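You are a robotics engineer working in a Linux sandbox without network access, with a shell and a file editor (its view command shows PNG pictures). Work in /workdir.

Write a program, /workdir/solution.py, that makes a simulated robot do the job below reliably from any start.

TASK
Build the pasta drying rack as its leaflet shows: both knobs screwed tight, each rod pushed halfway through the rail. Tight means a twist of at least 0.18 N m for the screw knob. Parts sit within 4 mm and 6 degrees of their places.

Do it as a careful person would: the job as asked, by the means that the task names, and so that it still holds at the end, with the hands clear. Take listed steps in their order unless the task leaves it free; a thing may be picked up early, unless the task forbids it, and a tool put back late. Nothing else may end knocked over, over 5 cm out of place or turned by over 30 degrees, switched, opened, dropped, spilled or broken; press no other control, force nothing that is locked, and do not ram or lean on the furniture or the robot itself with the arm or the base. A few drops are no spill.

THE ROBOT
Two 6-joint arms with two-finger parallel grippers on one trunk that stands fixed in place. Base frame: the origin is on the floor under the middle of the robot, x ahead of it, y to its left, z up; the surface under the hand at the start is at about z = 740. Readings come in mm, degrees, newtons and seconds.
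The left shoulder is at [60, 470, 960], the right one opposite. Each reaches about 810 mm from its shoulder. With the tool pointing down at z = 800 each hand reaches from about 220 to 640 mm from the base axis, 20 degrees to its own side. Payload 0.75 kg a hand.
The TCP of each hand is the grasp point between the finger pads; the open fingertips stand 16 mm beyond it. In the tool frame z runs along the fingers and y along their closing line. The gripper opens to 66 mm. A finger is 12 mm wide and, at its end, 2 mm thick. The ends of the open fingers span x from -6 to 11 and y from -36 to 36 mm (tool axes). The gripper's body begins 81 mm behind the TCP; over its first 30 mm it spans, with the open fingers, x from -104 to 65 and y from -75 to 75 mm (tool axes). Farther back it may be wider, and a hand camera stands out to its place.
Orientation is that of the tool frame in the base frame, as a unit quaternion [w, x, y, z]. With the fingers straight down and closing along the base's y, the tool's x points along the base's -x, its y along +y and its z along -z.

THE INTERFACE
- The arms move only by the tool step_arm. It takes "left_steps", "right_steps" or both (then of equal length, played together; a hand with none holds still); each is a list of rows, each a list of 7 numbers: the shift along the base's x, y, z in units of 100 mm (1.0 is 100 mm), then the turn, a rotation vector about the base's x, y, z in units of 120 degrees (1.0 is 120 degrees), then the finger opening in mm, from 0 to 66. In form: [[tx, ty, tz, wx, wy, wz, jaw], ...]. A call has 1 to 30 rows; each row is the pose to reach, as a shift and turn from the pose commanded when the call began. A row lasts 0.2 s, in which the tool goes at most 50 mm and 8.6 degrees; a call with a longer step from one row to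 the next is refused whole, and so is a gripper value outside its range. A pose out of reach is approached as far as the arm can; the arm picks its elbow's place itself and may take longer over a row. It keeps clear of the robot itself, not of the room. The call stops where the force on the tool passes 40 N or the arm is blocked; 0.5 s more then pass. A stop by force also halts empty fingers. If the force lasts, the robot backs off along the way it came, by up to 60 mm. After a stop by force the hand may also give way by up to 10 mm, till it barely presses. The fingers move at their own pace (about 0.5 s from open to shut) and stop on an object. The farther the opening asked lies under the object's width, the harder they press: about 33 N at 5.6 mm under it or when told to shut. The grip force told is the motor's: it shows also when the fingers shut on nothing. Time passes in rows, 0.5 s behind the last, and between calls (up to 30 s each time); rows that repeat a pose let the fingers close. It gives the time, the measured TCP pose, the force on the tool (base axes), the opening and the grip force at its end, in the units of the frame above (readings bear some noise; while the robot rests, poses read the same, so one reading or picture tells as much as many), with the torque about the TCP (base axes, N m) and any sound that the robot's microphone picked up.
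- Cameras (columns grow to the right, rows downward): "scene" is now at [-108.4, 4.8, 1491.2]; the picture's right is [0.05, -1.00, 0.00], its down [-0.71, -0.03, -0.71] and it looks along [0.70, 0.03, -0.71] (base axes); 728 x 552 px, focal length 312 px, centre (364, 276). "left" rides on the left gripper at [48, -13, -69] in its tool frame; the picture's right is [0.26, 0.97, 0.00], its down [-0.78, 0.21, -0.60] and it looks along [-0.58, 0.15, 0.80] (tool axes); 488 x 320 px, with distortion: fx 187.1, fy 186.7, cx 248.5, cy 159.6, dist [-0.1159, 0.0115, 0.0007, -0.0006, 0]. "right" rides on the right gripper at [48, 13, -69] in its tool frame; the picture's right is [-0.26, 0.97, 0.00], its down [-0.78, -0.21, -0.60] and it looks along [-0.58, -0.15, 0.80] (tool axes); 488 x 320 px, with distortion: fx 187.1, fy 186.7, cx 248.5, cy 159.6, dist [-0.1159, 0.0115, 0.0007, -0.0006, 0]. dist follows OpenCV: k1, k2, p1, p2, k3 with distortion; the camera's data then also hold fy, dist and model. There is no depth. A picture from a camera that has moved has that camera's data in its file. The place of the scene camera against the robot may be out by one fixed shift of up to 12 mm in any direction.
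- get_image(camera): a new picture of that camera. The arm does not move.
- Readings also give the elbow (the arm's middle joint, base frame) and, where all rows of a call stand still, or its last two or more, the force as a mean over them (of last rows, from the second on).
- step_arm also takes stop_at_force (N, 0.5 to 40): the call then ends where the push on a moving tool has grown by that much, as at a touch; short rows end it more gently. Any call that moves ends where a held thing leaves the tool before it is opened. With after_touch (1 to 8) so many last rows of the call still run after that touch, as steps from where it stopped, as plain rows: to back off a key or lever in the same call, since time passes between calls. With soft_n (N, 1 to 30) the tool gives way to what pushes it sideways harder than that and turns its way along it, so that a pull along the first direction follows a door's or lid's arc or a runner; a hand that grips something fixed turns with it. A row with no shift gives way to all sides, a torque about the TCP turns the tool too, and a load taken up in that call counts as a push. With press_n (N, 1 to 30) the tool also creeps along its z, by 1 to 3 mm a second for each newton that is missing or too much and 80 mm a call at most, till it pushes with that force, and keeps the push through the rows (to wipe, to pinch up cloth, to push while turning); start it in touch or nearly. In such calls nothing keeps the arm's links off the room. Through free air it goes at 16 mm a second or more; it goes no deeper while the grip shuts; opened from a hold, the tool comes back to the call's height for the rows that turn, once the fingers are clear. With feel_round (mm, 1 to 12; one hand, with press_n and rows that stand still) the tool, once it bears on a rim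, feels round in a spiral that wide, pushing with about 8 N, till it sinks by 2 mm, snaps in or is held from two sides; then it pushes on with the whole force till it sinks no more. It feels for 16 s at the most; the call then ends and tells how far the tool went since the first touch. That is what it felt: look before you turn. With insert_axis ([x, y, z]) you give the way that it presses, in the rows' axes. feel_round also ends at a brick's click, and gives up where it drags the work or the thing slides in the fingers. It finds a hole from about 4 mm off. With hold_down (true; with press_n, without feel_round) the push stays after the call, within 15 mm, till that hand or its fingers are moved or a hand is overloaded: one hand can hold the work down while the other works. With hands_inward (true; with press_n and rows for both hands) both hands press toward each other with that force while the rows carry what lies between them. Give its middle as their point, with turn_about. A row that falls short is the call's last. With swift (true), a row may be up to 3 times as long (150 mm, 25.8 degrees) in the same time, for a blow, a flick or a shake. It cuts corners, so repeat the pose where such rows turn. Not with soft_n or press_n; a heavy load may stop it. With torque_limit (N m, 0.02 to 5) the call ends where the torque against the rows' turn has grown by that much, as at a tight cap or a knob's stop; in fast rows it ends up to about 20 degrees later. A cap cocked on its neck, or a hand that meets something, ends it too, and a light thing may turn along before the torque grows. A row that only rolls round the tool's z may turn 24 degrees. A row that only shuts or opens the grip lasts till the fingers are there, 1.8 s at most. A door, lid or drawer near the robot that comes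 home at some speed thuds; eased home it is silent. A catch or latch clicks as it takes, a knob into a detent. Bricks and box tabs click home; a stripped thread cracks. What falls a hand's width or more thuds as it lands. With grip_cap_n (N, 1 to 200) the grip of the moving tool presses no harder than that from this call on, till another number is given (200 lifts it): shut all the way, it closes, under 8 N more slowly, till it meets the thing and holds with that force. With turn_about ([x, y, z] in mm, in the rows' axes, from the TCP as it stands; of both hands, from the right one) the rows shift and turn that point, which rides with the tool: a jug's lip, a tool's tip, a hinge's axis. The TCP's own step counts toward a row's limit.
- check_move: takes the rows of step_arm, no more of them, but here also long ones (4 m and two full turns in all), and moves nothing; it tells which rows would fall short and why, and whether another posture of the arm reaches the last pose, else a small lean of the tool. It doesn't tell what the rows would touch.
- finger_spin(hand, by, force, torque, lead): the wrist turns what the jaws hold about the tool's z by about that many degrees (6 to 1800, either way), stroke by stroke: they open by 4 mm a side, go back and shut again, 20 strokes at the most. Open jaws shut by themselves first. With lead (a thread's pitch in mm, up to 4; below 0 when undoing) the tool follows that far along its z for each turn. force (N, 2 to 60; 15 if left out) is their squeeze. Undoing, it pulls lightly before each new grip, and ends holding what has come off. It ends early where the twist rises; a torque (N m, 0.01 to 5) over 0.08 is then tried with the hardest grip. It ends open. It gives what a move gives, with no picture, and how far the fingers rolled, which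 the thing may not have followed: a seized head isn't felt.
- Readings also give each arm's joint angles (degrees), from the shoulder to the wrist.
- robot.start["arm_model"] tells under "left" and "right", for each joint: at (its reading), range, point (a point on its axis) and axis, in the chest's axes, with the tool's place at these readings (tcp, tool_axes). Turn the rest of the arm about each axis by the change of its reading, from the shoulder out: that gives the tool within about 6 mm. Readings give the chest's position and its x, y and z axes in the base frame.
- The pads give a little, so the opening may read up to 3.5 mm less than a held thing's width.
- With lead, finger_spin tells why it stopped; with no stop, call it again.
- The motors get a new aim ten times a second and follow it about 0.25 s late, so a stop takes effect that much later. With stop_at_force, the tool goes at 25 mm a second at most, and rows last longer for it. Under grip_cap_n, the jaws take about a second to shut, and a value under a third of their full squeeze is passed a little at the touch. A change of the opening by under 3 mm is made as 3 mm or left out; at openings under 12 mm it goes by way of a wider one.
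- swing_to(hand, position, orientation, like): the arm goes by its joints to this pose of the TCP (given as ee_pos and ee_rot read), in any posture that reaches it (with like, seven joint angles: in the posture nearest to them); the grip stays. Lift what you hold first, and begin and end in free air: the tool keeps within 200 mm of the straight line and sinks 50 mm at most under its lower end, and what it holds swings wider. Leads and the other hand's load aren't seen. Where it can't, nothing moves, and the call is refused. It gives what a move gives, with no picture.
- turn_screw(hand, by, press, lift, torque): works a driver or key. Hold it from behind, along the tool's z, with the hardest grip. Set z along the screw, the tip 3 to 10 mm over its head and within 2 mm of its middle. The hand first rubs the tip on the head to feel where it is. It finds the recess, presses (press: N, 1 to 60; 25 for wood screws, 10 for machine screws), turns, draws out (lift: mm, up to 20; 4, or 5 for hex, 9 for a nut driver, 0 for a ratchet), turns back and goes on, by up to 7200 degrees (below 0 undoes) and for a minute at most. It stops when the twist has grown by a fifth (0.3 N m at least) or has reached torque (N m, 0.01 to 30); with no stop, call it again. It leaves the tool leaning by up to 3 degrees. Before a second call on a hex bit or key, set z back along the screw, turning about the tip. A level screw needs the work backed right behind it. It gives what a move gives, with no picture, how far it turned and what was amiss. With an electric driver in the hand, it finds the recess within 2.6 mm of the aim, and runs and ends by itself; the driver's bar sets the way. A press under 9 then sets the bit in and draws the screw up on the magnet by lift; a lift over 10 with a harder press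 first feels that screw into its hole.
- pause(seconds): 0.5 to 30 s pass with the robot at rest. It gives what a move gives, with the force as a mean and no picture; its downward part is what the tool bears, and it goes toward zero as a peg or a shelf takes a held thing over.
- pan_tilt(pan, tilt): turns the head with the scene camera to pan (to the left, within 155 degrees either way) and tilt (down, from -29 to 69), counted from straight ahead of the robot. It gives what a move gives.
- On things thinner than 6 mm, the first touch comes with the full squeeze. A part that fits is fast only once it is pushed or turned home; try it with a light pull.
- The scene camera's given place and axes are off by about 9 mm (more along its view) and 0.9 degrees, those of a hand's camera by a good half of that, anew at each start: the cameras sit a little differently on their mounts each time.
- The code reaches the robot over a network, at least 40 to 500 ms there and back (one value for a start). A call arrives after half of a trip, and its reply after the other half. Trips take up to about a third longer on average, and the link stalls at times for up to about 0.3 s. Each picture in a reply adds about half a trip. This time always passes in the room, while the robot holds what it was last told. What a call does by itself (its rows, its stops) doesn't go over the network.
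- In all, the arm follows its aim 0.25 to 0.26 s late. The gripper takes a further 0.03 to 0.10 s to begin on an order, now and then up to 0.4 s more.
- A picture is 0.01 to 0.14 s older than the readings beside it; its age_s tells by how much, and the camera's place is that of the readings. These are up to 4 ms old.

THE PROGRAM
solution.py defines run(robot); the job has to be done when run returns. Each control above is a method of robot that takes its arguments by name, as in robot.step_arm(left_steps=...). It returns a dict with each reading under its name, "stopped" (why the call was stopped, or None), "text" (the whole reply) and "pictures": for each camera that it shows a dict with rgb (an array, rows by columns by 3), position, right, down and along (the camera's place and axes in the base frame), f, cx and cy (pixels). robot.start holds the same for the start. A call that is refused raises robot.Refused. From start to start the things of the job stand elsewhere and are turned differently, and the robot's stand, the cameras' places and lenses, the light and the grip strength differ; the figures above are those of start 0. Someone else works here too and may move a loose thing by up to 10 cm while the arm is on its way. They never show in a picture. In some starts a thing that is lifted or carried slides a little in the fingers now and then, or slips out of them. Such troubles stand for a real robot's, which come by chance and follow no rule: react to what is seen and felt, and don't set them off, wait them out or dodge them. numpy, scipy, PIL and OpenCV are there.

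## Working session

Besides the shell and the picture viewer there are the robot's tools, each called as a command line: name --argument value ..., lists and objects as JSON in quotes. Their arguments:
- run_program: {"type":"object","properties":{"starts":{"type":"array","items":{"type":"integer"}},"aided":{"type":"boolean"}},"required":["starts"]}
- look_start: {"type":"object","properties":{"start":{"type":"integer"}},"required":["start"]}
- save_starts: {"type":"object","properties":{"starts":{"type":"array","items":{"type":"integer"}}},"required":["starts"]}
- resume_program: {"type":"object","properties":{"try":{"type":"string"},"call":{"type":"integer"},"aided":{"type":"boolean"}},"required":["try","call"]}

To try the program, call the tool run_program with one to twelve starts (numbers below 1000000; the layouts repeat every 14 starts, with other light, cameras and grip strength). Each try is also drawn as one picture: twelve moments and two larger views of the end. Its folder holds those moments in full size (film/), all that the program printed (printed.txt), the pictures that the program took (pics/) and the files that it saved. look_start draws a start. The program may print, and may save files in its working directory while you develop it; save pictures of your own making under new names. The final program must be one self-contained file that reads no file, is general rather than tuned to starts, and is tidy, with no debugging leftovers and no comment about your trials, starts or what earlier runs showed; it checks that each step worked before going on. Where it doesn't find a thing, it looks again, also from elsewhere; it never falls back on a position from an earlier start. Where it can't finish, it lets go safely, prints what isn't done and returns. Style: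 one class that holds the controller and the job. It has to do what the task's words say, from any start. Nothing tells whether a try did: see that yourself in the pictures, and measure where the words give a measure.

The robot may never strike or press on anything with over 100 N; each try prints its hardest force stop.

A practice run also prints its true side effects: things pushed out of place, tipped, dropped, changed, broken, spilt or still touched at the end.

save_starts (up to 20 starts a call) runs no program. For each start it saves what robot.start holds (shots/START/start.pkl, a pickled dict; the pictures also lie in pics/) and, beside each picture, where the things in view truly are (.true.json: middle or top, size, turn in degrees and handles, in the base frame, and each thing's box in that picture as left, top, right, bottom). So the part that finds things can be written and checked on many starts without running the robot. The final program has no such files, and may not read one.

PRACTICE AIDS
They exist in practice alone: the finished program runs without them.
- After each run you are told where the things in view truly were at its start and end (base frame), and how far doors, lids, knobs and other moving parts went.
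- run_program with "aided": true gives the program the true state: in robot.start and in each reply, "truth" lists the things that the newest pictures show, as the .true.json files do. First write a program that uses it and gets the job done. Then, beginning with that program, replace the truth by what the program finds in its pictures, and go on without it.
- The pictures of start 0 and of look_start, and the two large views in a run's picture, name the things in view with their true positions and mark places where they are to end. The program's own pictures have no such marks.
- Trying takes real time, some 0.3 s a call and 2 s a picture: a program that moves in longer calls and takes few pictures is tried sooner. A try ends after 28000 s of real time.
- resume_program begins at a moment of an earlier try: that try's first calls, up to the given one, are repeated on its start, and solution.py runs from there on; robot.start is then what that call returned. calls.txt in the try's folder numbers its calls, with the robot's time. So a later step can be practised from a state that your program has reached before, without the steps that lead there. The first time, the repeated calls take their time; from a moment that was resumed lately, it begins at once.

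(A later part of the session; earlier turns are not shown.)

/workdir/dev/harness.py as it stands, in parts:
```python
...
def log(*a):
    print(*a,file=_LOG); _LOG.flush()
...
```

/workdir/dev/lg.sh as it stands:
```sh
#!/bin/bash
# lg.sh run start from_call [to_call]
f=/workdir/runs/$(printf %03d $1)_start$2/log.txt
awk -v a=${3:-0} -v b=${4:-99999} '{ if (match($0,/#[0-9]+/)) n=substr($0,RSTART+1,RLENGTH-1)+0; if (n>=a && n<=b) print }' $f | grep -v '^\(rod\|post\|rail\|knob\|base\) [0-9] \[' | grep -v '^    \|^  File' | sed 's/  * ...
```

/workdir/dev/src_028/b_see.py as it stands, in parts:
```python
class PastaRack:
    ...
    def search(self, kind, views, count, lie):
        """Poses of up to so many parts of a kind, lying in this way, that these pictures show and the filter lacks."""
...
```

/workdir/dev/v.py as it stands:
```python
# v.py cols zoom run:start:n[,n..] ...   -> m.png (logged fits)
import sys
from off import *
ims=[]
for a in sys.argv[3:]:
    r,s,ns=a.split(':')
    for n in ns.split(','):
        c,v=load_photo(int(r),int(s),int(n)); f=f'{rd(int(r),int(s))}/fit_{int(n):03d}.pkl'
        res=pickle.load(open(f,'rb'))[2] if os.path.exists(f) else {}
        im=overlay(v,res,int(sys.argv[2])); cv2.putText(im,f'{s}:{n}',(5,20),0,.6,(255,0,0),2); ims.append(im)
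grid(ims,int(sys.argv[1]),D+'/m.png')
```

View /workdir/dev/m.png

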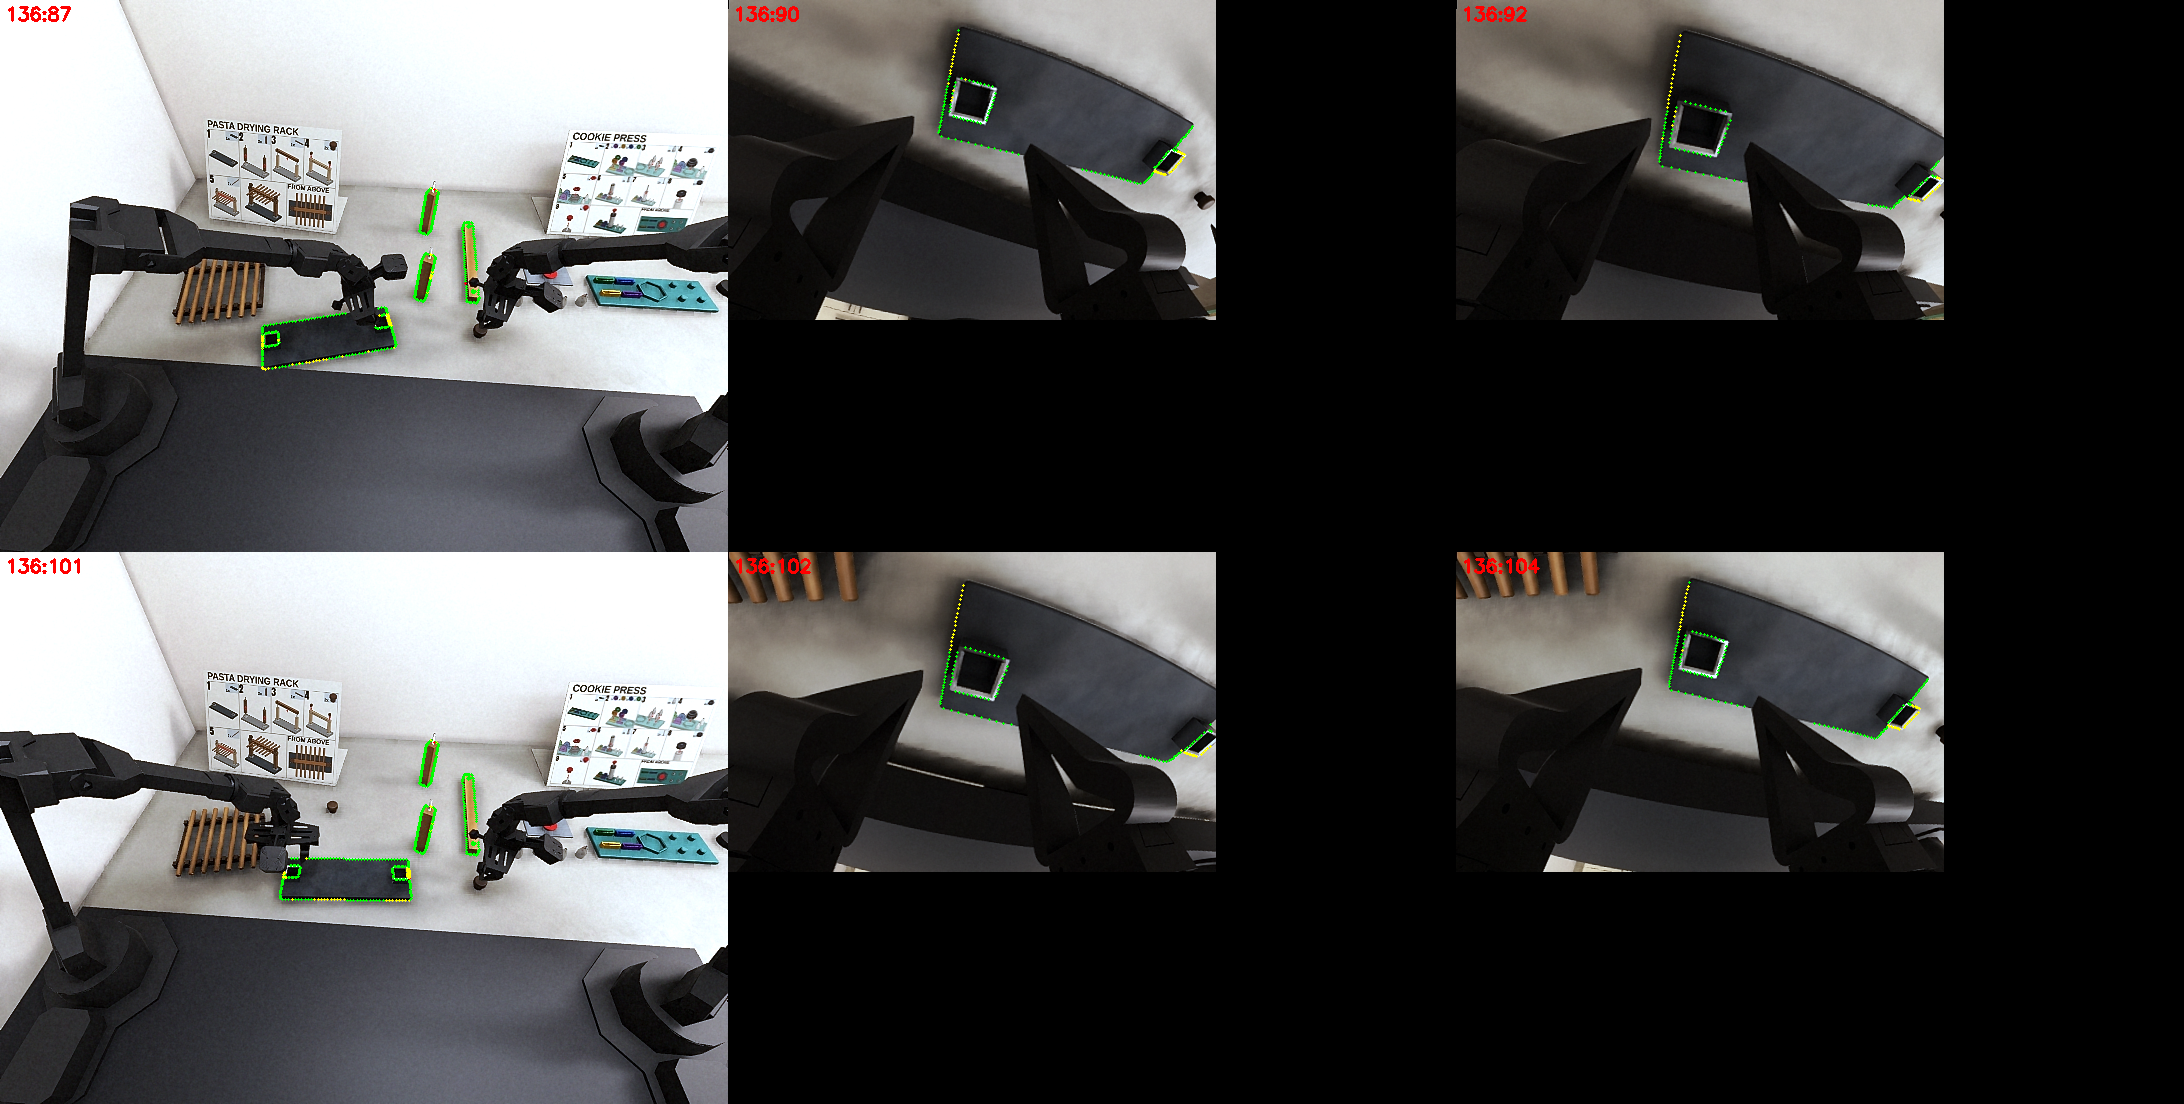

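```bash
cd /workdir && cat > dev/ins.py <<'E'
import sys,re,glob,numpy as np,collections
np.set_printoptions(suppress=True,linewidth=250,precision=1)
DEPTH=dict(post=22,rail=35,knob=5,rod=123)
rows=collections.defaultdict(list); tries=collections.defaultdict(list)
for run in sys.argv[2:]:
  for d in sorted(glob.glob(f'/workdir/runs/{int(run):03d}_start*')):
    kind=None; seq=[]
    def flush():
        if kind in DEPTH and seq:
            ax=0 if kind=='rod' else 2; k=0; n=0
            while k+2<len(seq):
                a,b,c=seq[k:k+3]; left=abs(c[0][ax]) if kind=='rod' else c[0][ax]; n+=1
                ok=left<DEPTH[kind]-2.7
                rows[kind].append((d.split('start')[1],c[1],ok,b[0],c[0],c[2],c[3]))
                k+=3
                if ok: break
            tries[kind].append(n)
    for l in open(d+'/log.txt'):
        m=re.search(r'#(\d+)',l)
        if m: call=int(m[1])
        m=re.search(r'drive .* F (\[.*?\])',l)
        if m: F=np.array(eval(m[1]))
        if l.startswith('== CHECK'):
            flush(); kind=l.split()[2].replace('set_',''); seq=[]
        m=re.match(r'\s+offset \[(.*?)\] sd (.*)',l)
        if m: seq.append((np.array(m[1].split(),float),call,eval(m[2]),F))
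for k,v in tries.items(): print(k,sorted(collections.Counter(v).items()))
for k in sys.argv[1].split(','):
    for r in rows[k]:
        if k=='rail' or not r[2]: print(k,r[0],r[1],'IN ' if r[2] else 'out',r[3],r[4],r[5],r[6])
E
python3 dev/ins.py rail 25 28 | sed 's/  */ /g; s/\[ /[/g; s/ \]/]/g; s/-0\. /0 /g; s/\. / /g; s/\.\]/]/g'; grep -c 'stops so far' runs/02[3458]_start*/log.txt | grep -v ':0'
```

```text
post [(1, 39), (2, 5), (3, 4), (9, 2)]
rail [(1, 22), (2, 2)]
knob [(0, 2), (1, 45), (2, 2)]
rod [(1, 127), (2, 25), (3, 4), (4, 3), (7, 2)]
rail 124 161 IN [-1 0.7 38.2 0.2 0.2 0.1] [0 -0.3 28.8 0.1 0 -0.2] [0.65, 0.36] [0.7 1.6 1.6]
rail 125 230 IN [1.4 0.1 35.7 -0.3 -0.2 -0] [1.2 -0.1 27.7 -0.2 -0.3 0.2] [0.46, 0.36] [-0.4 -1.3 1.4]
rail 126 216 IN [-0.1 -0.1 39.3 -0.1 -0.2 -0.3] [-0.2 0.4 27.3 0 -0.3 -0.3] [0.48, 0.35] [0.1 1.3 2.6]
rail 127 197 IN [0.4 0 40.8 -0.3 -0.3 0.1] [0 0 27.2 -0.3 0 0.1] [0.49, 0.32] [6.8 11.2 0.7]
rail 128 189 IN [0.6 -1.7 41.2 -0.4 -0.2 0.3] [-0.4 -0.1 29.2 -0.4 2.5 0.3] [0.64, 0.37] [0.2 -0.3 2.6]
rail 129 187 IN [-1.9 0.2 36.4 0 0.8 0] [0.4 0 26.1 0 4.2 -0.1] [0.73, 0.37] [1.9 2.6 3.2]
rail 130 190 IN [-0.6 -1.3 37.4 -0.5 -0.3 -0.1] [0.7 -1.7 27.3 -0.4 -0.3 0.2] [0.5, 0.27] [8.4 12.4 1.4]
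rail 131 207 IN [0.5 -0.5 39.7 -0.3 -0.1 0.2] [0.7 -1 28.3 0.5 -0.2 0.1] [0.46, 0.3] [0.1 0.1 2.6]
rail 132 186 IN [0 0.9 37.7 0.4 0.2 0.3] [0.1 0.7 25.6 0.3 0.1 0.1] [0.48, 0.36] [2.2 1.7 2.9]
rail 133 171 IN [-0.2 -0.6 40.3 -0.2 0.1 0.1] [-1.2 -0.2 29 -0.3 0.1 0.1] [0.52, 0.27] [8.5 12.8 0.4]
rail 134 226 IN [-0.5 -0.9 39.2 -0.5 0.1 0] [-1 0.4 30.2 0.1 0.2 0.2] [0.48, 0.32] [8.8 14.1 0.5]
rail 135 219 out [-1.6 0.3 39.7 -0.1 0.3 0.2] [-1.6 0.6 35.6 0.3 -0.2 0.3] [0.63, 0.56] [6.8 9.8 4.9]
rail 135 229 IN [-0.2 0.5 40.5 0.1 0.1 -0.2] [-0.3 0.6 26.5 -0.3 0 0.1] [0.47, 0.39] [0.9 0.5 2.2]
rail 136 389 IN [-0.4 0.5 39.5 -0.4 -0.1 0.1] [0.5 -0.4 29.1 -0.2 0 -0] [0.49, 0.3] [8.5 11 -0.6]
rail 137 165 IN [0.4 -0.5 38.8 0.3 0 0.2] [-0.3 -0.9 27.8 0.1 0.1 -0.1] [0.55, 0.31] [7.5 10.3 -0.5]
rail 138 168 IN [0 -1.9 39.6 -0.2 0 0.2] [-0.3 -0.3 27.8 -0.3 -0.3 -0.1] [0.53, 0.3] [0.4 0.2 2.4]
rail 139 195 IN [-1.2 1.4 39 0.3 0.1 0.1] [-0.7 1.3 29.8 0.3 -2.5 0.1] [0.7, 0.5] [0.5 0.8 3.3]
rail 140 157 IN [0.7 1 40.1 0.1 -0.1 0.3] [1 0.8 31.7 0 -0.3 0.2] [0.53, 0.42] [6.8 12 1.3]
rail 141 221 out [1.3 -1.9 39 0.1 -0.1 0] [-0.7 -2.4 35.4 0.2 0.1 -0.2] [3.01, 0.41] [2.7 5.5 12.1]
rail 141 233 IN [1.2 -0.1 42 0.2 -0.1 0.3] [1.5 -0.3 31.2 -0.1 2 0.5] [0.78, 0.45] [1.2 3.2 4.6]
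rail 142 174 IN [0.3 -0.4 37.9 -0.2 -0.7 0.2] [0.9 -0.1 25.8 0 -0.5 0.1] [0.5, 0.39] [1 2.2 2.8]
rail 143 190 IN [-0.5 0.6 40.8 0.3 0.2 -0.1] [-1 0.8 24.7 -0.4 -4.7 -0.2] [0.63, 0.59] [1.6 3.6 3.7]
rail 144 197 IN [1.1 0.6 39.6 0 -0.1 0.1] [1.3 0.1 28.5 0 -0.4 0.2] [0.53, 0.36] [1.8 2.2 3.1]
rail 145 286 IN [-1.2 -0.7 38.2 -0.2 -0.2 0.2] [-0.1 -1.4 28.6 -0.1 -0.2 -0.1] [0.49, 0.34] [0.9 1.7 1.7]
rail 146 197 IN [1.2 -1 45.7 0.2 -0.3 0.3] [-0.2 -0.7 23.1 0.1 0.1 0.1] [0.51, 0.35] [2.2 2 2.6]
rail 147 319 IN [0 -0.4 38.3 -0.2 -0.4 0.3] [-0.1 -0.4 26.6 -0.1 -0.3 0.3] [0.42, 0.36] [8.8 13.6 0.1]
runs/023_start102/log.txt:6
runs/023_start104/log.txt:13
runs/023_start109/log.txt:3
runs/024_start112/log.txt:1
runs/024_start113/log.txt:2
runs/028_start136/log.txt:2
```

```bash
cd /workdir && python3 dev/ins.py post,knob,rod 25 28 | grep -v ' 136 ' | sed 's/  */ /g; s/\[ /[/g; s/ \]/]/g; s/-0\. /0 /g; s/\. / /g; s/\.\]/]/g' | cut -c1-150; dev/lg.sh 28 147 130 170 | grep ' look left' | cut -c1-160; cd dev; python3 v.py 3 1 28:147:138,148,169,181,191,202
```

```text
post [(1, 39), (2, 5), (3, 4), (9, 2)]
rail [(1, 22), (2, 2)]
knob [(0, 2), (1, 45), (2, 2)]
rod [(1, 127), (2, 25), (3, 4), (4, 3), (7, 2)]
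post 125 131 out [0.2 3.2 27.4 0 0.1 -0.1] [-1 2.4 23.2 1.4 0 -0.1] [0.73, 0.47] [-8.9 -11.1 5.3]
post 131 122 out [1.5 0.4 26.1 0.1 0 0.2] [2.7 0.7 22.6 -0.8 -0.1 -0] [1.35, 2.23] [6.3 8.4 10.8]
post 131 132 out [1 -1.1 24.4 0 -0.1 -0] [1.2 1.8 20.4 0.4 -0.3 -0.2] [0.55, 0.59] [1.2 0.6 6.6]
post 132 89 out [-0.4 -1.8 28 -0.2 0.1 -0.1] [0.4 -3.9 22 -0.6 -0.8 0] [0.89, 1.63] [2.2 5.2 9.1]
post 134 185 out [2 0.7 25.9 0 0 0.3] [2.5 0.1 22.2 -0.1 0.2 0.2] [2.01, 0.77] [1.8 3.9 18.1]
post 135 161 out [-0.6 -0.2 26 0 -0.5 -0.1] [-1.3 0.4 20.6 0.1 -0.5 -0.3] [1.86, 2.6] [1.8 3.5 14.9]
post 135 171 out [-1.6 -2.2 26.1 -0.4 0.2 0] [-2.4 -1.6 21.3 -0.3 0 -0] [0.81, 1.3] [0 1.4 15.9]
post 138 90 out [-3.3 1 22.5 0.2 0.6 0.2] [-2.2 0.9 21.7 0.5 2.3 1.2] [1.05, 0.45] [4.2 8 10.4]
post 145 244 out [-2.2 -0.6 25.9 -0.1 0.2 0.2] [-2.3 -0.9 21.6 -0.2 2 0.5] [0.64, 0.33] [-0.6 -0.8 11.1]
post 146 140 out [1.8 -1 26.5 -0.2 0 0.3] [2.4 -1.4 20.5 -0.4 -0.4 0.2] [0.3, 0.27] [2.7 4.2 17]
post 146 150 out [0.7 1.1 27.4 0.1 0 -0.3] [2.2 -1.2 20.3 -0.2 -0.3 -0.2] [0.33, 0.25] [-0.1 1.4 12.7]
post 147 138 out [1 -0.4 22.3 -0.2 0.1 0.1] [0.8 1.3 21.4 -0.1 0.5 -1.2] [0.52, 0.66] [4.4 5.1 14.6]
post 147 148 out [0.8 -1 24.5 0 -0.2 0.3] [0.4 0.4 20 -0.2 0.2 -0] [0.66, 0.38] [1.6 1.2 11.1]
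post 147 159 out [2.5 0.3 27.6 -0.1 -0.2 -0.3] [3.4 1.3 21.6 0.2 -0.5 -0.2] [0.3, 0.33] [1.3 2 14.3]
post 147 169 out [0.7 0.8 27.3 0.1 -0.2 0] [1.1 1 20.2 -0.2 0.6 -0.1] [0.6, 0.81] [1.8 4.2 14.1]
post 147 181 out [2.9 0.7 26.8 0 -0.1 -0.5] [3 1.8 23.4 0.1 0.5 -0.4] [0.59, 0.39] [2.6 2.7 16.2]
post 147 191 out [0.9 0.7 26 -0.1 -0.1 0.1] [1.7 -0.6 21.2 -0.7 0 -0.5] [0.82, 0.52] [2.5 2.1 15.9]
post 147 202 out [1.4 0.5 26.5 -0.2 -0.2 0] [0.8 0.6 20.3 -0.3 0.5 0.3] [0.61, 0.64] [1.3 3.4 14.4]
post 147 212 out [2.2 0.4 26.5 0.2 -0.3 0.5] [2.9 1.4 21.6 -0.1 0 0] [0.61, 0.65] [2.8 3.4 14.9]
post 147 223 out [1.4 -0.1 26 0.1 -0.3 -0.2] [1.1 1 19.9 0.2 -0.2 0.1] [0.36, 0.44] [-1 -0.8 11.3]
knob 130 225 out [-0.1 2.3 9.1 1.7 0.4 -0.3] [1.2 -5.7 5.2 -1.9 -0.8 -0.4] [2.16, 0.43] [6.7 9.3 5.4]
knob 137 288 out [-0.1 -0.1 10.9 0.2 -0.1 0.2] [0.1 -0.2 2.5 -0.5 -0.1 0.3] [0.47, 0.32] [9.4 15.8 1.3]
rod 124 419 out [-128.1 -0.3 -1.2 0.1 -0.1 -0.1] [-120.5 -0.6 -0.9 0 0 -0.1] [0.71, 0.7] [-5 10.2 -1.6]
rod 125 448 out [127.9 0 -2.1 -0.3 -0.4 0] [122.3 0 -1.7 -0.2 0 -0.4] [0.62, 0.58] [-2.5 6.2 1.1]
rod 125 458 out [129.4 -0.2 -1.1 -0.2 0.4 -0.4] [121 0.4 -0.8 0.1 0.4 -0.2] [2.71, 2.57] [-5.8 10.7 -2.3]
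rod 125 622 out [-128.5 0.3 -0.4 0 0.2 0] [-120.6 1.2 0 0 0.2 -0.4] [1.93, 1.62] [-4.9 5.8 -0.2]
rod 125 774 out [126.3 -3.2 -0.4 -0.3 -0.4 -0.1] [122.9 3.8 -2.1 -0.2 0.6 2] [0.83, 2.68] [-8.5 8.5 -1.7]
rod 125 788 out [131.6 -1.9 -3 -0.2 -0.6 0.9] [126.7 -1 -2.4 -0.3 0.5 1] [1.5, 2.0] [-9.5 8.9 -2.1]
rod 126 477 out [128.7 1.3 0.1 0 -0.3 -0] [120.3 1.2 -0.1 0.3 -0.2 -0.1] [0.57, 0.55] [-2.5 1.5 1.9]
rod 126 616 out [-128.3 -1.1 -0.2 0 0 0.2] [-120.9 -1.6 -0.9 -0.1 0.3 0.4] [1.63, 0.76] [-5.3 7.7 -0.7]
rod 127 424 out [130.7 -1.5 -2.3 -0.2 0 -0.6] [120.5 0.5 -0.8 0.2 -0.5 -0] [0.48, 0.4] [-3.6 10.3 -1.7]
rod 127 434 out [128.5 -0.7 -0.7 0 -0.1 -0] [120.5 0.8 -0.8 0.1 0 -0] [0.6, 0.48] [-3.7 7.6 -1]
rod 127 445 out [130.1 0.3 1.2 0.2 -0.1 -0.2] [120.6 0.1 -1.3 0.2 -0.2 -0] [0.56, 0.41] [-5.1 10.8 -1]
rod 127 455 out [128.1 0.5 -1.3 0 0.1 -0.1] [120.6 1 -0.6 0 0.1 0.2] [0.55, 0.42] [-5 11.2 -2.1]
rod 127 466 out [127.3 0.4 -0.5 0.1 -0.1 -0.1] [122 1.4 0.7 0.1 0.4 0] [3.25, 1.78] [-5.2 11.2 -1.3]
rod 127 478 out [127.2 4.4 1.1 0.9 0.4 0] [123.7 2.2 -0.1 0 -0.3 -0.5] [1.27, 0.53] [-6.5 10.7 -0.8]
rod 127 629 out [-135.3 1.5 -2.4 0.1 1.6 0.9] [-124.8 -0.6 -2.7 0.2 0.8 1.6] [1.91, 2.86] [-7.3 9.4 -1.5]
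rod 127 738 out [-129.7 -0.8 -0.1 -0.2 0.5 -0] [-121.1 -3.1 -1.5 -0.2 -0.2 0.4] [3.23, 1.07] [-4.9 6.7 -0.4]
rod 128 528 out [123.5 -2.4 -1.6 -0.1 -1 2.1] [123.6 -3.3 -2.2 0.2 -0.2 2.3] [1.16, 0.79] [-3.1 -9.2 -0.7]
rod 128 783 out [127.8 0.2 -1.1 0 -0.2 0] [121.1 -1.8 -1 -0.1 0 -0.1] [0.47, 0.46] [-5.6 7.7 0.3]
rod 129 496 out [127 -2.2 -1.9 0 -0.7 1.5] [125.7 -1.3 -2.5 -0.1 -0.1 1.3] [0.71, 2.92] [-5.4 8.8 -1.8]
rod 129 506 out [128.2 0.5 0.3 -0.3 0.3 -0.1] [120.8 0.6 -0.7 0.1 0.1 0.2] [2.99, 2.59] [-6.3 8.8 -1.4]
rod 129 519 out [127.9 0.4 -0.2 -0.2 -0.2 -0.2] [127.7 1.6 -1.6 -0.2 0.4 0.3] [1.22, 2.63] [-7.8 9.3 -1.7]
rod 131 458 out [127.4 0.2 -0.2 0.2 -0.1 0] [120.5 0.8 -0.9 0.3 -0.2 0] [0.62, 0.57] [-3.1 8.7 0.4]
rod 131 646 out [-128.3 -2.2 1 -0.3 -0.1 -0.3] [-120.6 -1.4 0.9 -0.3 0 0.3] [1.74, 1.42] [-2.5 4.5 1.1]
rod 131 698 out [-126.5 -0.4 -0.3 -0.1 0.1 -0.3] [-121.7 -0.1 -0.8 0 0.2 -0.2] [1.73, 1.57] [-2.8 3 0.5]
rod 132 448 out [127.2 0.5 -0.5 0.1 -0.2 0.2] [120.3 0.9 -0.8 0.2 -0.4 0.1] [0.71, 0.66] [-5.6 9 -1.1]
rod 132 460 out [128.5 0.2 -1.6 0.3 0.1 -0] [120.6 0.6 -1 0 0.6 0.1] [1.14, 1.54] [-5.4 10.2 -1.4]
rod 132 515 out [-127.8 1.2 -0.6 0 0.1 0.1] [-121.9 -0.2 -1 0 0.3 0.2] [0.63, 0.67] [-5.2 8.5 0.1]
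rod 132 703 out [126.8 -1.3 -0.1 0.2 -0.1 0.1] [120.8 -0.1 -1 0.2 -0.2 0.5] [0.57, 0.58] [-5.8 6.4 0.3]
rod 134 489 out [-129 -0.6 -1.8 0.1 0.2 0.2] [-121.8 1.3 -1 0.2 0.1 -0.1] [0.48, 0.51] [-5.1 11.5 -1]
rod 134 499 out [-128 -1.4 -0.1 0 -0.4 -0.1] [-121.2 -2.8 -1.7 0.1 0.3 0.2] [1.37, 0.59] [-6.5 11.6 -1.5]
rod 134 511 out [-127.6 -0.3 -2.1 -0.1 0.1 0.2] [-121.4 -1.7 -0.6 0 0.2 0.4] [0.49, 0.67] [-6.2 11.8 -1.8]
rod 135 570 out [-128.4 1 -0.2 -0.1 0.1 -0] [-121.1 0.4 -0.8 -0.1 0.2 -0] [0.58, 0.89] [-5.4 9 -1.1]
rod 138 478 out [127.2 -1.1 -0.9 -0.1 -0.1 -0.1] [121.7 -0.6 -0.2 0.1 0 -0.2] [0.54, 1.01] [-4.9 9.9 -0.6]
rod 138 576 out [-129.4 0.5 -1.8 0.2 0 -0.2] [-120.3 -0.9 -2.1 0.2 -0.5 0.3] [0.91, 1.68] [-6 8.9 -0.9]
rod 139 502 out [-128.8 -0.9 0.7 -0.3 -0.1 -0.1] [-123.3 -0.9 0.3 0.1 -0.5 0.3] [2.08, 2.32] [-7.2 11.7 -1]
rod 139 512 out [-128.1 -0.6 0 0.2 0.1 -0] [-121.1 0.2 -0.4 0.2 0.3 -0.2] [2.02, 1.98] [-7.1 11.1 -1.2]
rod 140 457 out [128.8 -0.3 -0.4 -0.1 -0.4 0.2] [120.4 -0.3 -0.3 -0.1 -0.2 -0.1] [0.5, 0.57] [-4.2 8.5 -1.2]
rod 141 447 out [-129.8 1.8 -1 0 0.3 0.3] [-121.1 1.5 -0.6 -0.2 0.1 0] [0.92, 0.93] [-4.2 9.3 -1.2]
rod 141 694 out [126.1 1.8 -0.3 0.2 0.1 -0.2] [124 2.4 0.2 0.3 -0.3 -0.7] [0.54, 0.6] [-6.5 5.2 -1.1]
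rod 142 480 out [-128.2 0.4 -1.6 0.4 0.2 0.2] [-121 0.1 -1.4 0.1 0.4 0.1] [1.0, 1.46] [-4.3 8.3 -1.6]
rod 142 490 out [-127.7 -0.3 -1.7 0 -0.1 -0.3] [-122 0.2 -1.6 -0.1 0.3 0] [0.58, 0.56] [-4.7 10.2 -1.2]
rod 142 501 out [-127.7 1.1 -1 0.4 -0.1 -0.1] [-121.2 -1.9 0.3 -0.2 0.1 0.2] [0.53, 0.49] [-4.9 11.3 -1.8]
rod 142 511 out [-128.7 0 -0.8 0 0.4 0.1] [-121.8 -1.5 -1 -0.3 0.3 0.3] [0.5, 0.48] [-4.2 11.3 -1.3]
rod 142 522 out [-128 -1.8 -0.3 0 -0.1 0.1] [-123.4 -2.6 -0.3 -0.2 0.1 -0] [0.48, 0.5] [-6.1 9.5 -1.5]
rod 142 532 out [-128.2 -1.3 1.4 -0.3 0 -0.4] [-120.8 0.2 -0.6 0.2 0.3 -0.1] [0.47, 0.49] [-3.6 10.7 -1.8]
rod 142 596 out [126.9 1.8 0.2 0.2 0.3 -0.5] [120.8 0 -1.3 0 -0.1 -0.3] [0.57, 0.64] [-4.7 8 -1.3]
rod 144 561 out [128.4 -0.3 -1.6 0 -0.2 -0] [120.5 2.8 -1.3 -0.1 -0.1 0.2] [0.53, 0.82] [-6.2 9.1 -1.7]
rod 145 670 out [-129.3 1.4 -2.4 0.3 0.2 -0] [-120.5 -0.6 -1.2 0 -0.1 -0.1] [0.7, 0.69] [-2.6 8 0.4]
rod 146 718 out [130.1 0.4 -1.3 0.1 -0.5 0.2] [120.9 -0.9 -0.7 0.1 -0.5 -0.1] [1.46, 0.63] [-4 3 1.1]
rod 147 581 out [129.2 -1 -0.7 0.1 0 0.1] [122.9 0.9 -0.6 0.2 0.3 -0] [3.04, 2.61] [-6.1 11.1 -0.9]
rod 147 739 out [-128.2 1.1 -0.2 -0.1 -0.1 -0.1] [-120.3 0.6 -0.5 -0.2 0.2 -0.2] [0.54, 0.64] [-5.8 8.4 -1.1]
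 #132 look left dcam [0.1 0.6 0.2 0.1 0 -0] base1:79/86 rail1:100/110 post2:53/56
 #135 look left dcam [0 0 0 0 0 -0] base1:80/87 rail1:103/112 post2:44/52
 #138 look left dcam [0 0.1 0 0 0 -0] base1:74/82 rail1:106/114 post2:49/52
 #142 look left dcam [0 0 0 0 0 -0] base1:78/86 rail1:101/111 post2:49/53
 #145 look left dcam [0 0 -0.1 0 0 0] base1:79/88 rail1:99/109 post2:52/57
 #148 look left dcam [0.1 0 0 0 0 0] base1:78/87 rail1:98/110 post2:45/48
 #153 look left dcam [0 0.1 0.1 0 0 0] base1:70/74 rail1:108/120 post2:46/47
 #156 look left dcam [0 0.1 0.1 0 0 0] base1:69/73 rail1:104/120 post2:48/51
 #159 look left dcam [0 0 0.1 0 0 0] base1:59/63 rail1:110/122 post2:39/42
 #163 look left dcam [-0.1 0 0.1 0 0 0] base1:71/74 rail1:104/118 post2:46/46
 #166 look left dcam [0 0.1 0.1 0 0 0] base1:63/66 rail1:99/117 post2:52/52
 #169 look left dcam [0 -0.1 0 0.1 0 0] base1:61/64 rail1:101/116 post2:38/41
```

View /workdir/dev/m.png

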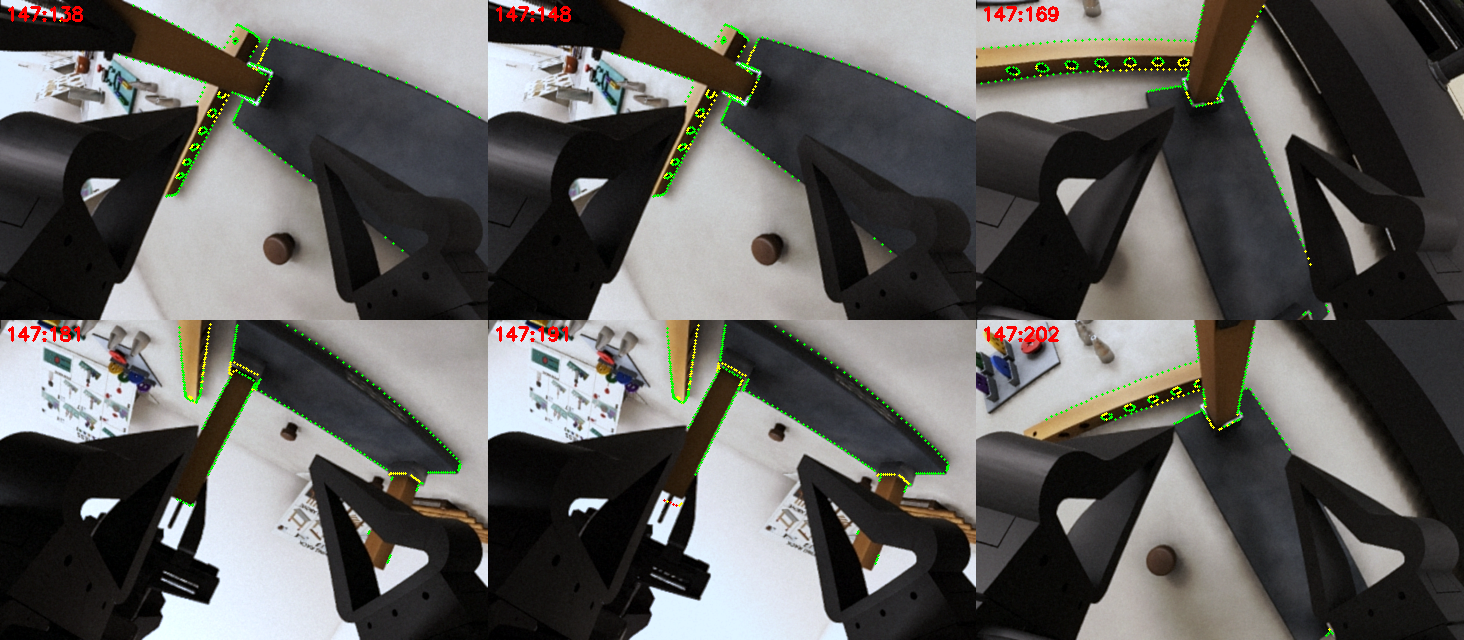

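```bash
cd /workdir && cat >> dev/ins.py <<'E'
from scipy.spatial.transform import Rotation as R
def tipmiss(kind,o):
    if kind=='rod': tips=np.array([[110.*-np.sign(o[0]),0,0]]); lat=[1,2]
    elif kind=='rail': tips=np.array([[130.,0,-12],[-130,0,-12]]); lat=[0,1]
    elif kind=='post': tips=np.array([[13.,13,0],[-13,-13,0],[13,-13,0],[-13,13,0]]); lat=[0,1]
    else: tips=np.zeros((1,3)); lat=[0,1]
    m=(R.from_rotvec(o[3:],degrees=True).apply(tips)-tips+o[:3])[:,lat]
    if kind=='rod': m[:,0]*=-np.sign(o[0])
    return m
for k in rows:
    ok=np.array([r[2] and not (k=='rail' and abs(r[4][4])>1.5) for r in rows[k] if r[0]!='136']); B=np.array([tipmiss(k,r[3]) for r in rows[k] if r[0]!='136']); C=np.array([tipmiss(k,r[4]) for r in rows[k] if r[0]!='136'])
    print(k,'b in',B[ok].mean((0,1)),B[ok].std((0,1)),'out',B[~ok].mean((0,1)),B[~ok].std((0,1)),'c in',C[ok].mean((0,1)),C[ok].std((0,1)),'out',C[~ok].mean((0,1)),C[~ok].std((0,1)))
    n=np.linalg.norm(B,axis=2).max(1)
    print('   ',[(f'{a}-{b}',int(ok[(n>=a)&(n<b)].sum()),int(((n>=a)&(n<b)).sum())) for a,b in zip([0,.7,1.1,1.5,2,2.5],[.7,1.1,1.5,2,2.5,9])])
E
python3 dev/ins.py none 25 28
```

```text
post [(1, 39), (2, 5), (3, 4), (9, 2)]
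rail [(1, 22), (2, 2)]
knob [(0, 2), (1, 45), (2, 2)]
rod [(1, 127), (2, 25), (3, 4), (4, 3), (7, 2)]
post b in [-0.3  0.1] [1.2 1. ] out [0.6 0.1] [1.5 1.2] c in [-0.   0.1] [0.7 0.6] out [0.9 0.3] [1.8 1.5]
    [('0-0.7', 11, 12), ('0.7-1.1', 6, 7), ('1.1-1.5', 8, 15), ('1.5-2', 8, 10), ('2-2.5', 6, 10), ('2.5-9', 7, 12)]
rail b in [ 0.1 -0.3] [0.7 0.9] out [-0.3 -0.2] [1.3 1.2] c in [ 0.2 -0.2] [0.7 0.8] out [-0.4 -0. ] [0.8 1.3]
    [('0-0.7', 1, 1), ('0.7-1.1', 5, 6), ('1.1-1.5', 6, 7), ('1.5-2', 4, 5), ('2-2.5', 2, 5), ('2.5-9', 0, 1)]
knob b in [-0.1 -0.1] [0.9 1.4] out [-0.1  1.1] [0.  1.2] c in [-0.2  0. ] [1. 1.] out [ 0.7 -3. ] [0.6 2.8]
    [('0-0.7', 12, 13), ('0.7-1.1', 10, 10), ('1.1-1.5', 7, 7), ('1.5-2', 10, 10), ('2-2.5', 4, 5), ('2.5-9', 2, 2)]
rod b in [-0.2  0. ] [1.1 0.9] out [ 0.1 -1. ] [1.9 1.4] c in [-0.2 -0.1] [0.7 0.7] out [-0.2 -1. ] [1.8 1. ]
    [('0-0.7', 37, 40), ('0.7-1.1', 37, 45), ('1.1-1.5', 31, 45), ('1.5-2', 24, 31), ('2-2.5', 14, 22), ('2.5-9', 11, 22)]Traceback (most recent call last):
  File "/workdir/dev/ins.py", line 42, in <module>
    print(k,'b in',B[ok].mean((0,1)),B[ok].std((0,1)),'out',B[~ok].mean((0,1)),B[~ok].std((0,1)),'c in',C[ok].mean((0,1)),C[ok].std((0,1)),'out',C[~ok].mean((0,1)),C[~ok].std((0,1)))
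                   ~^^^^
IndexError: arrays used as indices must be of integer (or boolean) type
```

```bash
cd /workdir && dev/lg.sh 28 145 93 146 | cut -c1-200 | head -70; dev/lg.sh 28 141 42 52 | cut -c1-200
```

```text
 #93 look right dcam [0 -0.2 0 0 0 0] base1:118/118
== CHECKPOINT move_base call 93 t=204.0
 #94 drive right t=211.3 (7.3) at [364.4 -420.7 1179.6] err [2.8 -0.4 0] dq [-0.2 0.5 -0.4 0 0 -0.2] F [7.0, 3.1, 5.9] w 55.7 
 #96 drive left t=219.0 (7.7) at [289 34.8 862] err [-1.1 1.6 0] dq [-0.1 -0.1 0.2 0.3 0.3 -0] F [-3.9, 8.8, 0.8] w 65.9 
 #97 look left dcam [0.2 -0.5 0.6 -0.1 0 0] base1:57/67
 #98 drive left t=220.6 (1.6) at [290.3 33.3 813.7] err [0.2 0.1 -0.3] dq [-0.1 0 0 0.1 -0.1 -0.6] F [1.6, -0.3, 2.7] w 56.0 
 #99 look left dcam [0.3 -0.5 0.3 -0.1 0 -0] base1:46/51
 #100 drive left t=222.1 (1.5) at [291.3 32.6 797.4] err [1.3 -0.7 -0.6] dq [-0.1 0.2 -0.2 -0.1 -0.1 -0] F [0.7, -1.7, 3.0] w 56.0 
 #101 drive left t=223.1 (1.0) at [290.4 33.2 796.7] err [0.3 -0.1 -1.3] dq [0 0.1 0 -0.1 -0.2 0.2] F [2.9, -5.8, -3.5] w 56.0 
 #102 drive left t=224.5 (1.4) at [290.2 34.1 781.4] err [0.2 0.9 -0.6] dq [0 0.1 -0.1 -0.2 0.3 0.3] F [1.5, -1.9, 3.2] w 56.0 
 #104 drive left t=226.7 (1.2) at [282.8 68.1 781.6] err [4.4 -3.8 0.3] dq [-0.2 0.4 -0.9 -0.2 -0.2 -0.2] F [8.0, -14.5, -8.0] w 34.6 
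 #106 drive left t=229.1 (1.4) at [281.3 69.3 799.8] err [0.7 -1.3 -0.6] dq [0 0.4 -0.6 0 0.4 -0] F [-1.1, 0.5, -4.5] w 55.7 
 #107 drive left t=230.7 (1.6) at [281.4 68.8 833.6] err [0.1 -0.4 -1.2] dq [0 0.2 -0.1 0 0 0.1] F [-0.4, 0.7, -5.0] w 55.7 
 #108 look scene dcam [0.2 0.2 0 0 0 0] rail1:145/151 post1:74/75 post2:60/63 base1:128/137
 #109 look left dcam [0 -0.3 0.2 -0.1 0 0] base1:56/63
== CHECKPOINT move_base call 109 t=230.7
 #110 drive right t=237.3 (6.6) at [494.6 -83.3 859.4] err [-1.8 -1.5 -1.3] dq [0 -0.5 1.1 0.1 -0.6 0] F [-10.3, -8.6, 0.8] w 65.6 
 #111 look right dcam [0.2 -0.1 -0.1 0 0 0] post1:60/66 post2:16/16 base1:99/99
 #112 drive right t=239.0 (1.7) at [499.6 -75.6 812.8] err [-1.1 -0.4 -0.6] dq [0 -0.1 0.2 0.1 0 -0.1] F [-9.7, -8.2, 2.3] w 55.7 
 #113 look right dcam [0 0.1 0 0 0 -0] post1:44/47 base1:5/55w61!
SETBACK the base 1 is not where it was 
== CHECKPOINT recover call 113 t=239.0
 #116 drive left t=248.2 (7.9) at [357.4 418.6 1174.7] err [0.2 -1.5 -0.8] dq [0.4 -0.2 0.4 -0.1 -0.5 -0.1] F [1.2, -1.6, -3.1] w 65.6 
 #119 drive right t=251.2 (1.4) at [500.4 -73.8 832.8] err [0.3 1.4 0.7] dq [0.1 -0.1 0 0 -0.3 0.1] F [12.8, 10.8, -1.7] w 55.7 
 #120 drive right t=252.8 (1.6) at [496.4 -79.3 865.7] err [-0.6 0 -1.5] dq [0 0.2 -0.2 0 0.2 0.1] F [4.7, 5.1, -3.9] w 55.7 
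 #121 drive right t=256.7 (3.9) at [359 -417.5 1180.9] err [-2.4 2.9 1.3] dq [0.6 -0.3 0 0.1 0.2 0.2] F [6.0, 2.3, 4.6] w 65.6 
== CHECKPOINT scan call 121 t=256.7
 #122 look scene dcam [0 0 0 0 0 0] 
 search base 1/1 in 1.6s [422 -84.8 740 -39]
 #123 look left dcam [0 0 0 0 0 -0] 
 #124 drive left t=263.1 (6.4) at [428.6 395.7 1098.4] err [-0.8 0.8 0.3] dq [0 -0.1 0 -0.2 0.3 0.2] F [7.2, -1.8, 3.8] w 65.6 
 #125 look left dcam [-0.1 0.3 0 -0.1 -0.1 -0] base1:120/135(1.9mm,0.0d) rod1:56/96 rod2:65/96 rod3:73/96 rod4:76/96 rod5:87/96 rod6:79/96 rod7:74/96 post2:12/15
 #126 drive left t=268.7 (5.6) at [207 18.7 1072.8] err [-1.3 -1.6 4.2] dq [0.2 0.1 -1 0.6 0.7 -0.4] F [-0.2, 6.4, -1.9] w 65.6 
 #127 look left dcam [-0.1 0.2 0.2 0 0.1 0.1] base1:152/154(1.4mm,0.0d) rod1:95/98 rod2:100/100 rod3:98/99 rod4:100/100 rod5:92/99 rod6:99/100 rod7:100/100 rail1:144/146 post1:71/71 post2:48/58 knob1:
 #129 drive left t=280.3 (11.6) at [332.6 108.8 1132.9] err [-1.4 1.4 -1.7] dq [-0.1 -0.3 0.7 0.3 -0.1 -0.3] F [-7.1, 6.6, -6.6] w 65.6 
 #130 look left dcam [0.8 0.4 -0.4 0 -0.1 -0] base1:103/105 rod1:89/96 rod2:60/60 rod3:90/91 rod4:100/100 rod5:95/97 rod6:97/97 rod7:95/96 rail1:120/121 knob1:51/62 knob2:0/39w53!
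 #131 drive left t=283.5 (3.2) at [358.5 421.4 1174.8] err [2.3 1.5 -1.3] dq [-0.3 0.3 0 -0.1 -0.3 -0.2] F [6.2, -1.7, 5.0] w 65.6 
 #132 look right dcam [0 0 0 0 0 0] 
 #133 drive right t=287.7 (4.2) at [442.2 -482.9 1141.9] err [1.8 -3.4 0.8] dq [-0.3 0.3 -0.5 -0.2 0 -0] F [-8.3, 3.0, -6.9] w 65.6 
 #134 look right dcam [-0.2 -0.6 -0.5 0 -0.1 0] base1:191/193 rod1:55/96 rod2:51/55 rod3:19/47 rod4:16/56! rod5:18/96! rod6:17/96! rod7:19/96! rail1:159/160 post1:104/106 post2:104/106 knob1:48/61 kno
 #135 drive right t=292.5 (4.8) at [365.4 -512.3 1105.6] err [-0.1 -1.5 0.7] dq [-0.2 0 -0.2 -0.1 0.1 -0.5] F [7.8, -3.1, 1.9] w 65.6 
 #136 look right dcam [-0.8 0.4 -0.2 -0.1 0.1 0] base1:135/144 rod1:41/79 rod2:52/54 rod3:17/40 rod4:21/51 rod5:15/76! rod6:19/96! rod7:20/56 rail1:148/148 post1:102/106 post2:105/106 knob1:54/64 knob
 #137 drive right t=295.9 (3.4) at [245.5 -249.5 1105.3] err [-0.9 0.5 1] dq [0.2 0 -0.2 0 0.2 0.1] F [4.4, 5.3, 4.4] w 65.6 
 #138 look right dcam [0.1 0 -0.2 -0.1 0 0] base1:176/191w5 rod1:57/63 rod2:17/22 rod3:20/21 rod4:18/19 rod5:50/51 rod6:34/36 rod7:17/18 rail1:78/78 post1:106/106 post2:40/40 knob1:42/54 knob2:0/53w30
 #139 drive right t=298.6 (2.7) at [362.7 -420.8 1179.8] err [0.8 -0.1 0.3] dq [-0.1 0 0 0 -0.2 -0.2] F [-4.6, 0.1, -6.9] w 65.6 
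 #140 look scene dcam [-0.2 0.5 0.2 0 0 0] base1:164/167 rod1:97/100 rod2:92/101 rod3:100/100 rod4:97/99 rod5:96/100 rod6:81/100 rod7:98/99 rail1:152/154 post1:73/75 post2:61/63 knob1:49/59 knob2:0/47
 search knob 1/1 in 6.3s [473.9 -238.6 740 -149.7]
 #141 drive right t=309.4 (10.8) at [380.9 -201.4 938] err [-0.8 -2.9 -3.5] dq [0 0.2 0.5 -0.4 0.1 0.8] F [1.0, 0.5, 3.2] w 65.6 
 #142 look right dcam [0.1 0 0 0 0 0.1] base1:179/185 rod1:18/20 rod5:11/11 rail1:98/99 post1:85/85 post2:29/29 knob1:51/63 knob2:52/55
 #143 drive right t=313.9 (4.5) at [366 -141.8 936] err [1.2 1.2 1.9] dq [0.1 0.1 -0.4 -0.2 0.3 0.2] F [-5.0, -5.6, -0.4] w 65.6 
 #144 look right dcam [0.1 0.1 -0.1 -0.1 -0.1 -0.1] base1:130/132 rail1:84/91 post1:68/72 post2:55/55 knob1:27/34 knob2:49/60
 #146 drive right t=322.8 (8.9) at [361.4 -421.3 1181.6] err [-0.5 -0.8 2] dq [-0.3 -0.2 -0.2 0.3 0.1 -0.7] F [0.2, 2.1, -5.2] w 65.6 
== CHECKPOINT move_base call 146 t=322.8
 #42 drive right t=126.4 (8.1) at [356.7 -414.4 1178.3] err [0.6 0 1.1] dq [0.1 0.2 -0.4 -0.2 0.2 0.5] F [1.8, -0.2, -0.3] w 65.9 
== CHECKPOINT move_base call 42 t=126.4
 #43 drive left t=132.2 (5.8) at [339.9 142.1 862.3] err [0.5 0.9 0.1] dq [-0.1 -0.1 0.1 -0.1 -0.1 -0.1] F [1.2, 0.0, 3.1] w 65.9 
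 #44 look left dcam [0.2 0.5 0.8 0 0 0] post2:29/33 base1:156/169
 #45 drive left t=134.2 (2.0) at [339.2 141.4 814.4] err [-0.5 0.2 0.2] dq [0.1 0 -0.1 0 0.3 -0.1] F [0.5, -0.7, 3.3] w 56.0 
 #46 look left dcam [0 0 0 0 0 -0] base1:38/84w20!
SETBACK the base 1 is not where it was 
== CHECKPOINT recover call 46 t=134.2
 #49 drive left t=138.5 (1.5) at [337.9 142.6 830.7] err [-0.7 0.6 -1.7] dq [0.1 0.1 0.2 -0.3 -0.2 0.1] F [-0.5, 0.4, -4.7] w 56.0 
 #50 drive left t=140.2 (1.7) at [336.7 143.3 865] err [-1.3 1.1 -0.7] dq [0 -0.2 0.5 0 -0.3 0] F [-0.4, 0.1, -3.3] w 56.0 
 #51 drive left t=144.9 (4.7) at [355.2 419.2 1175.1] err [0.3 -0.9 0.6] dq [0.2 0.2 -0.3 -0.1 0.2 -0] F [1.3, -0.8, -4.6] w 65.9 
== CHECKPOINT scan call 52 t=145.9
```

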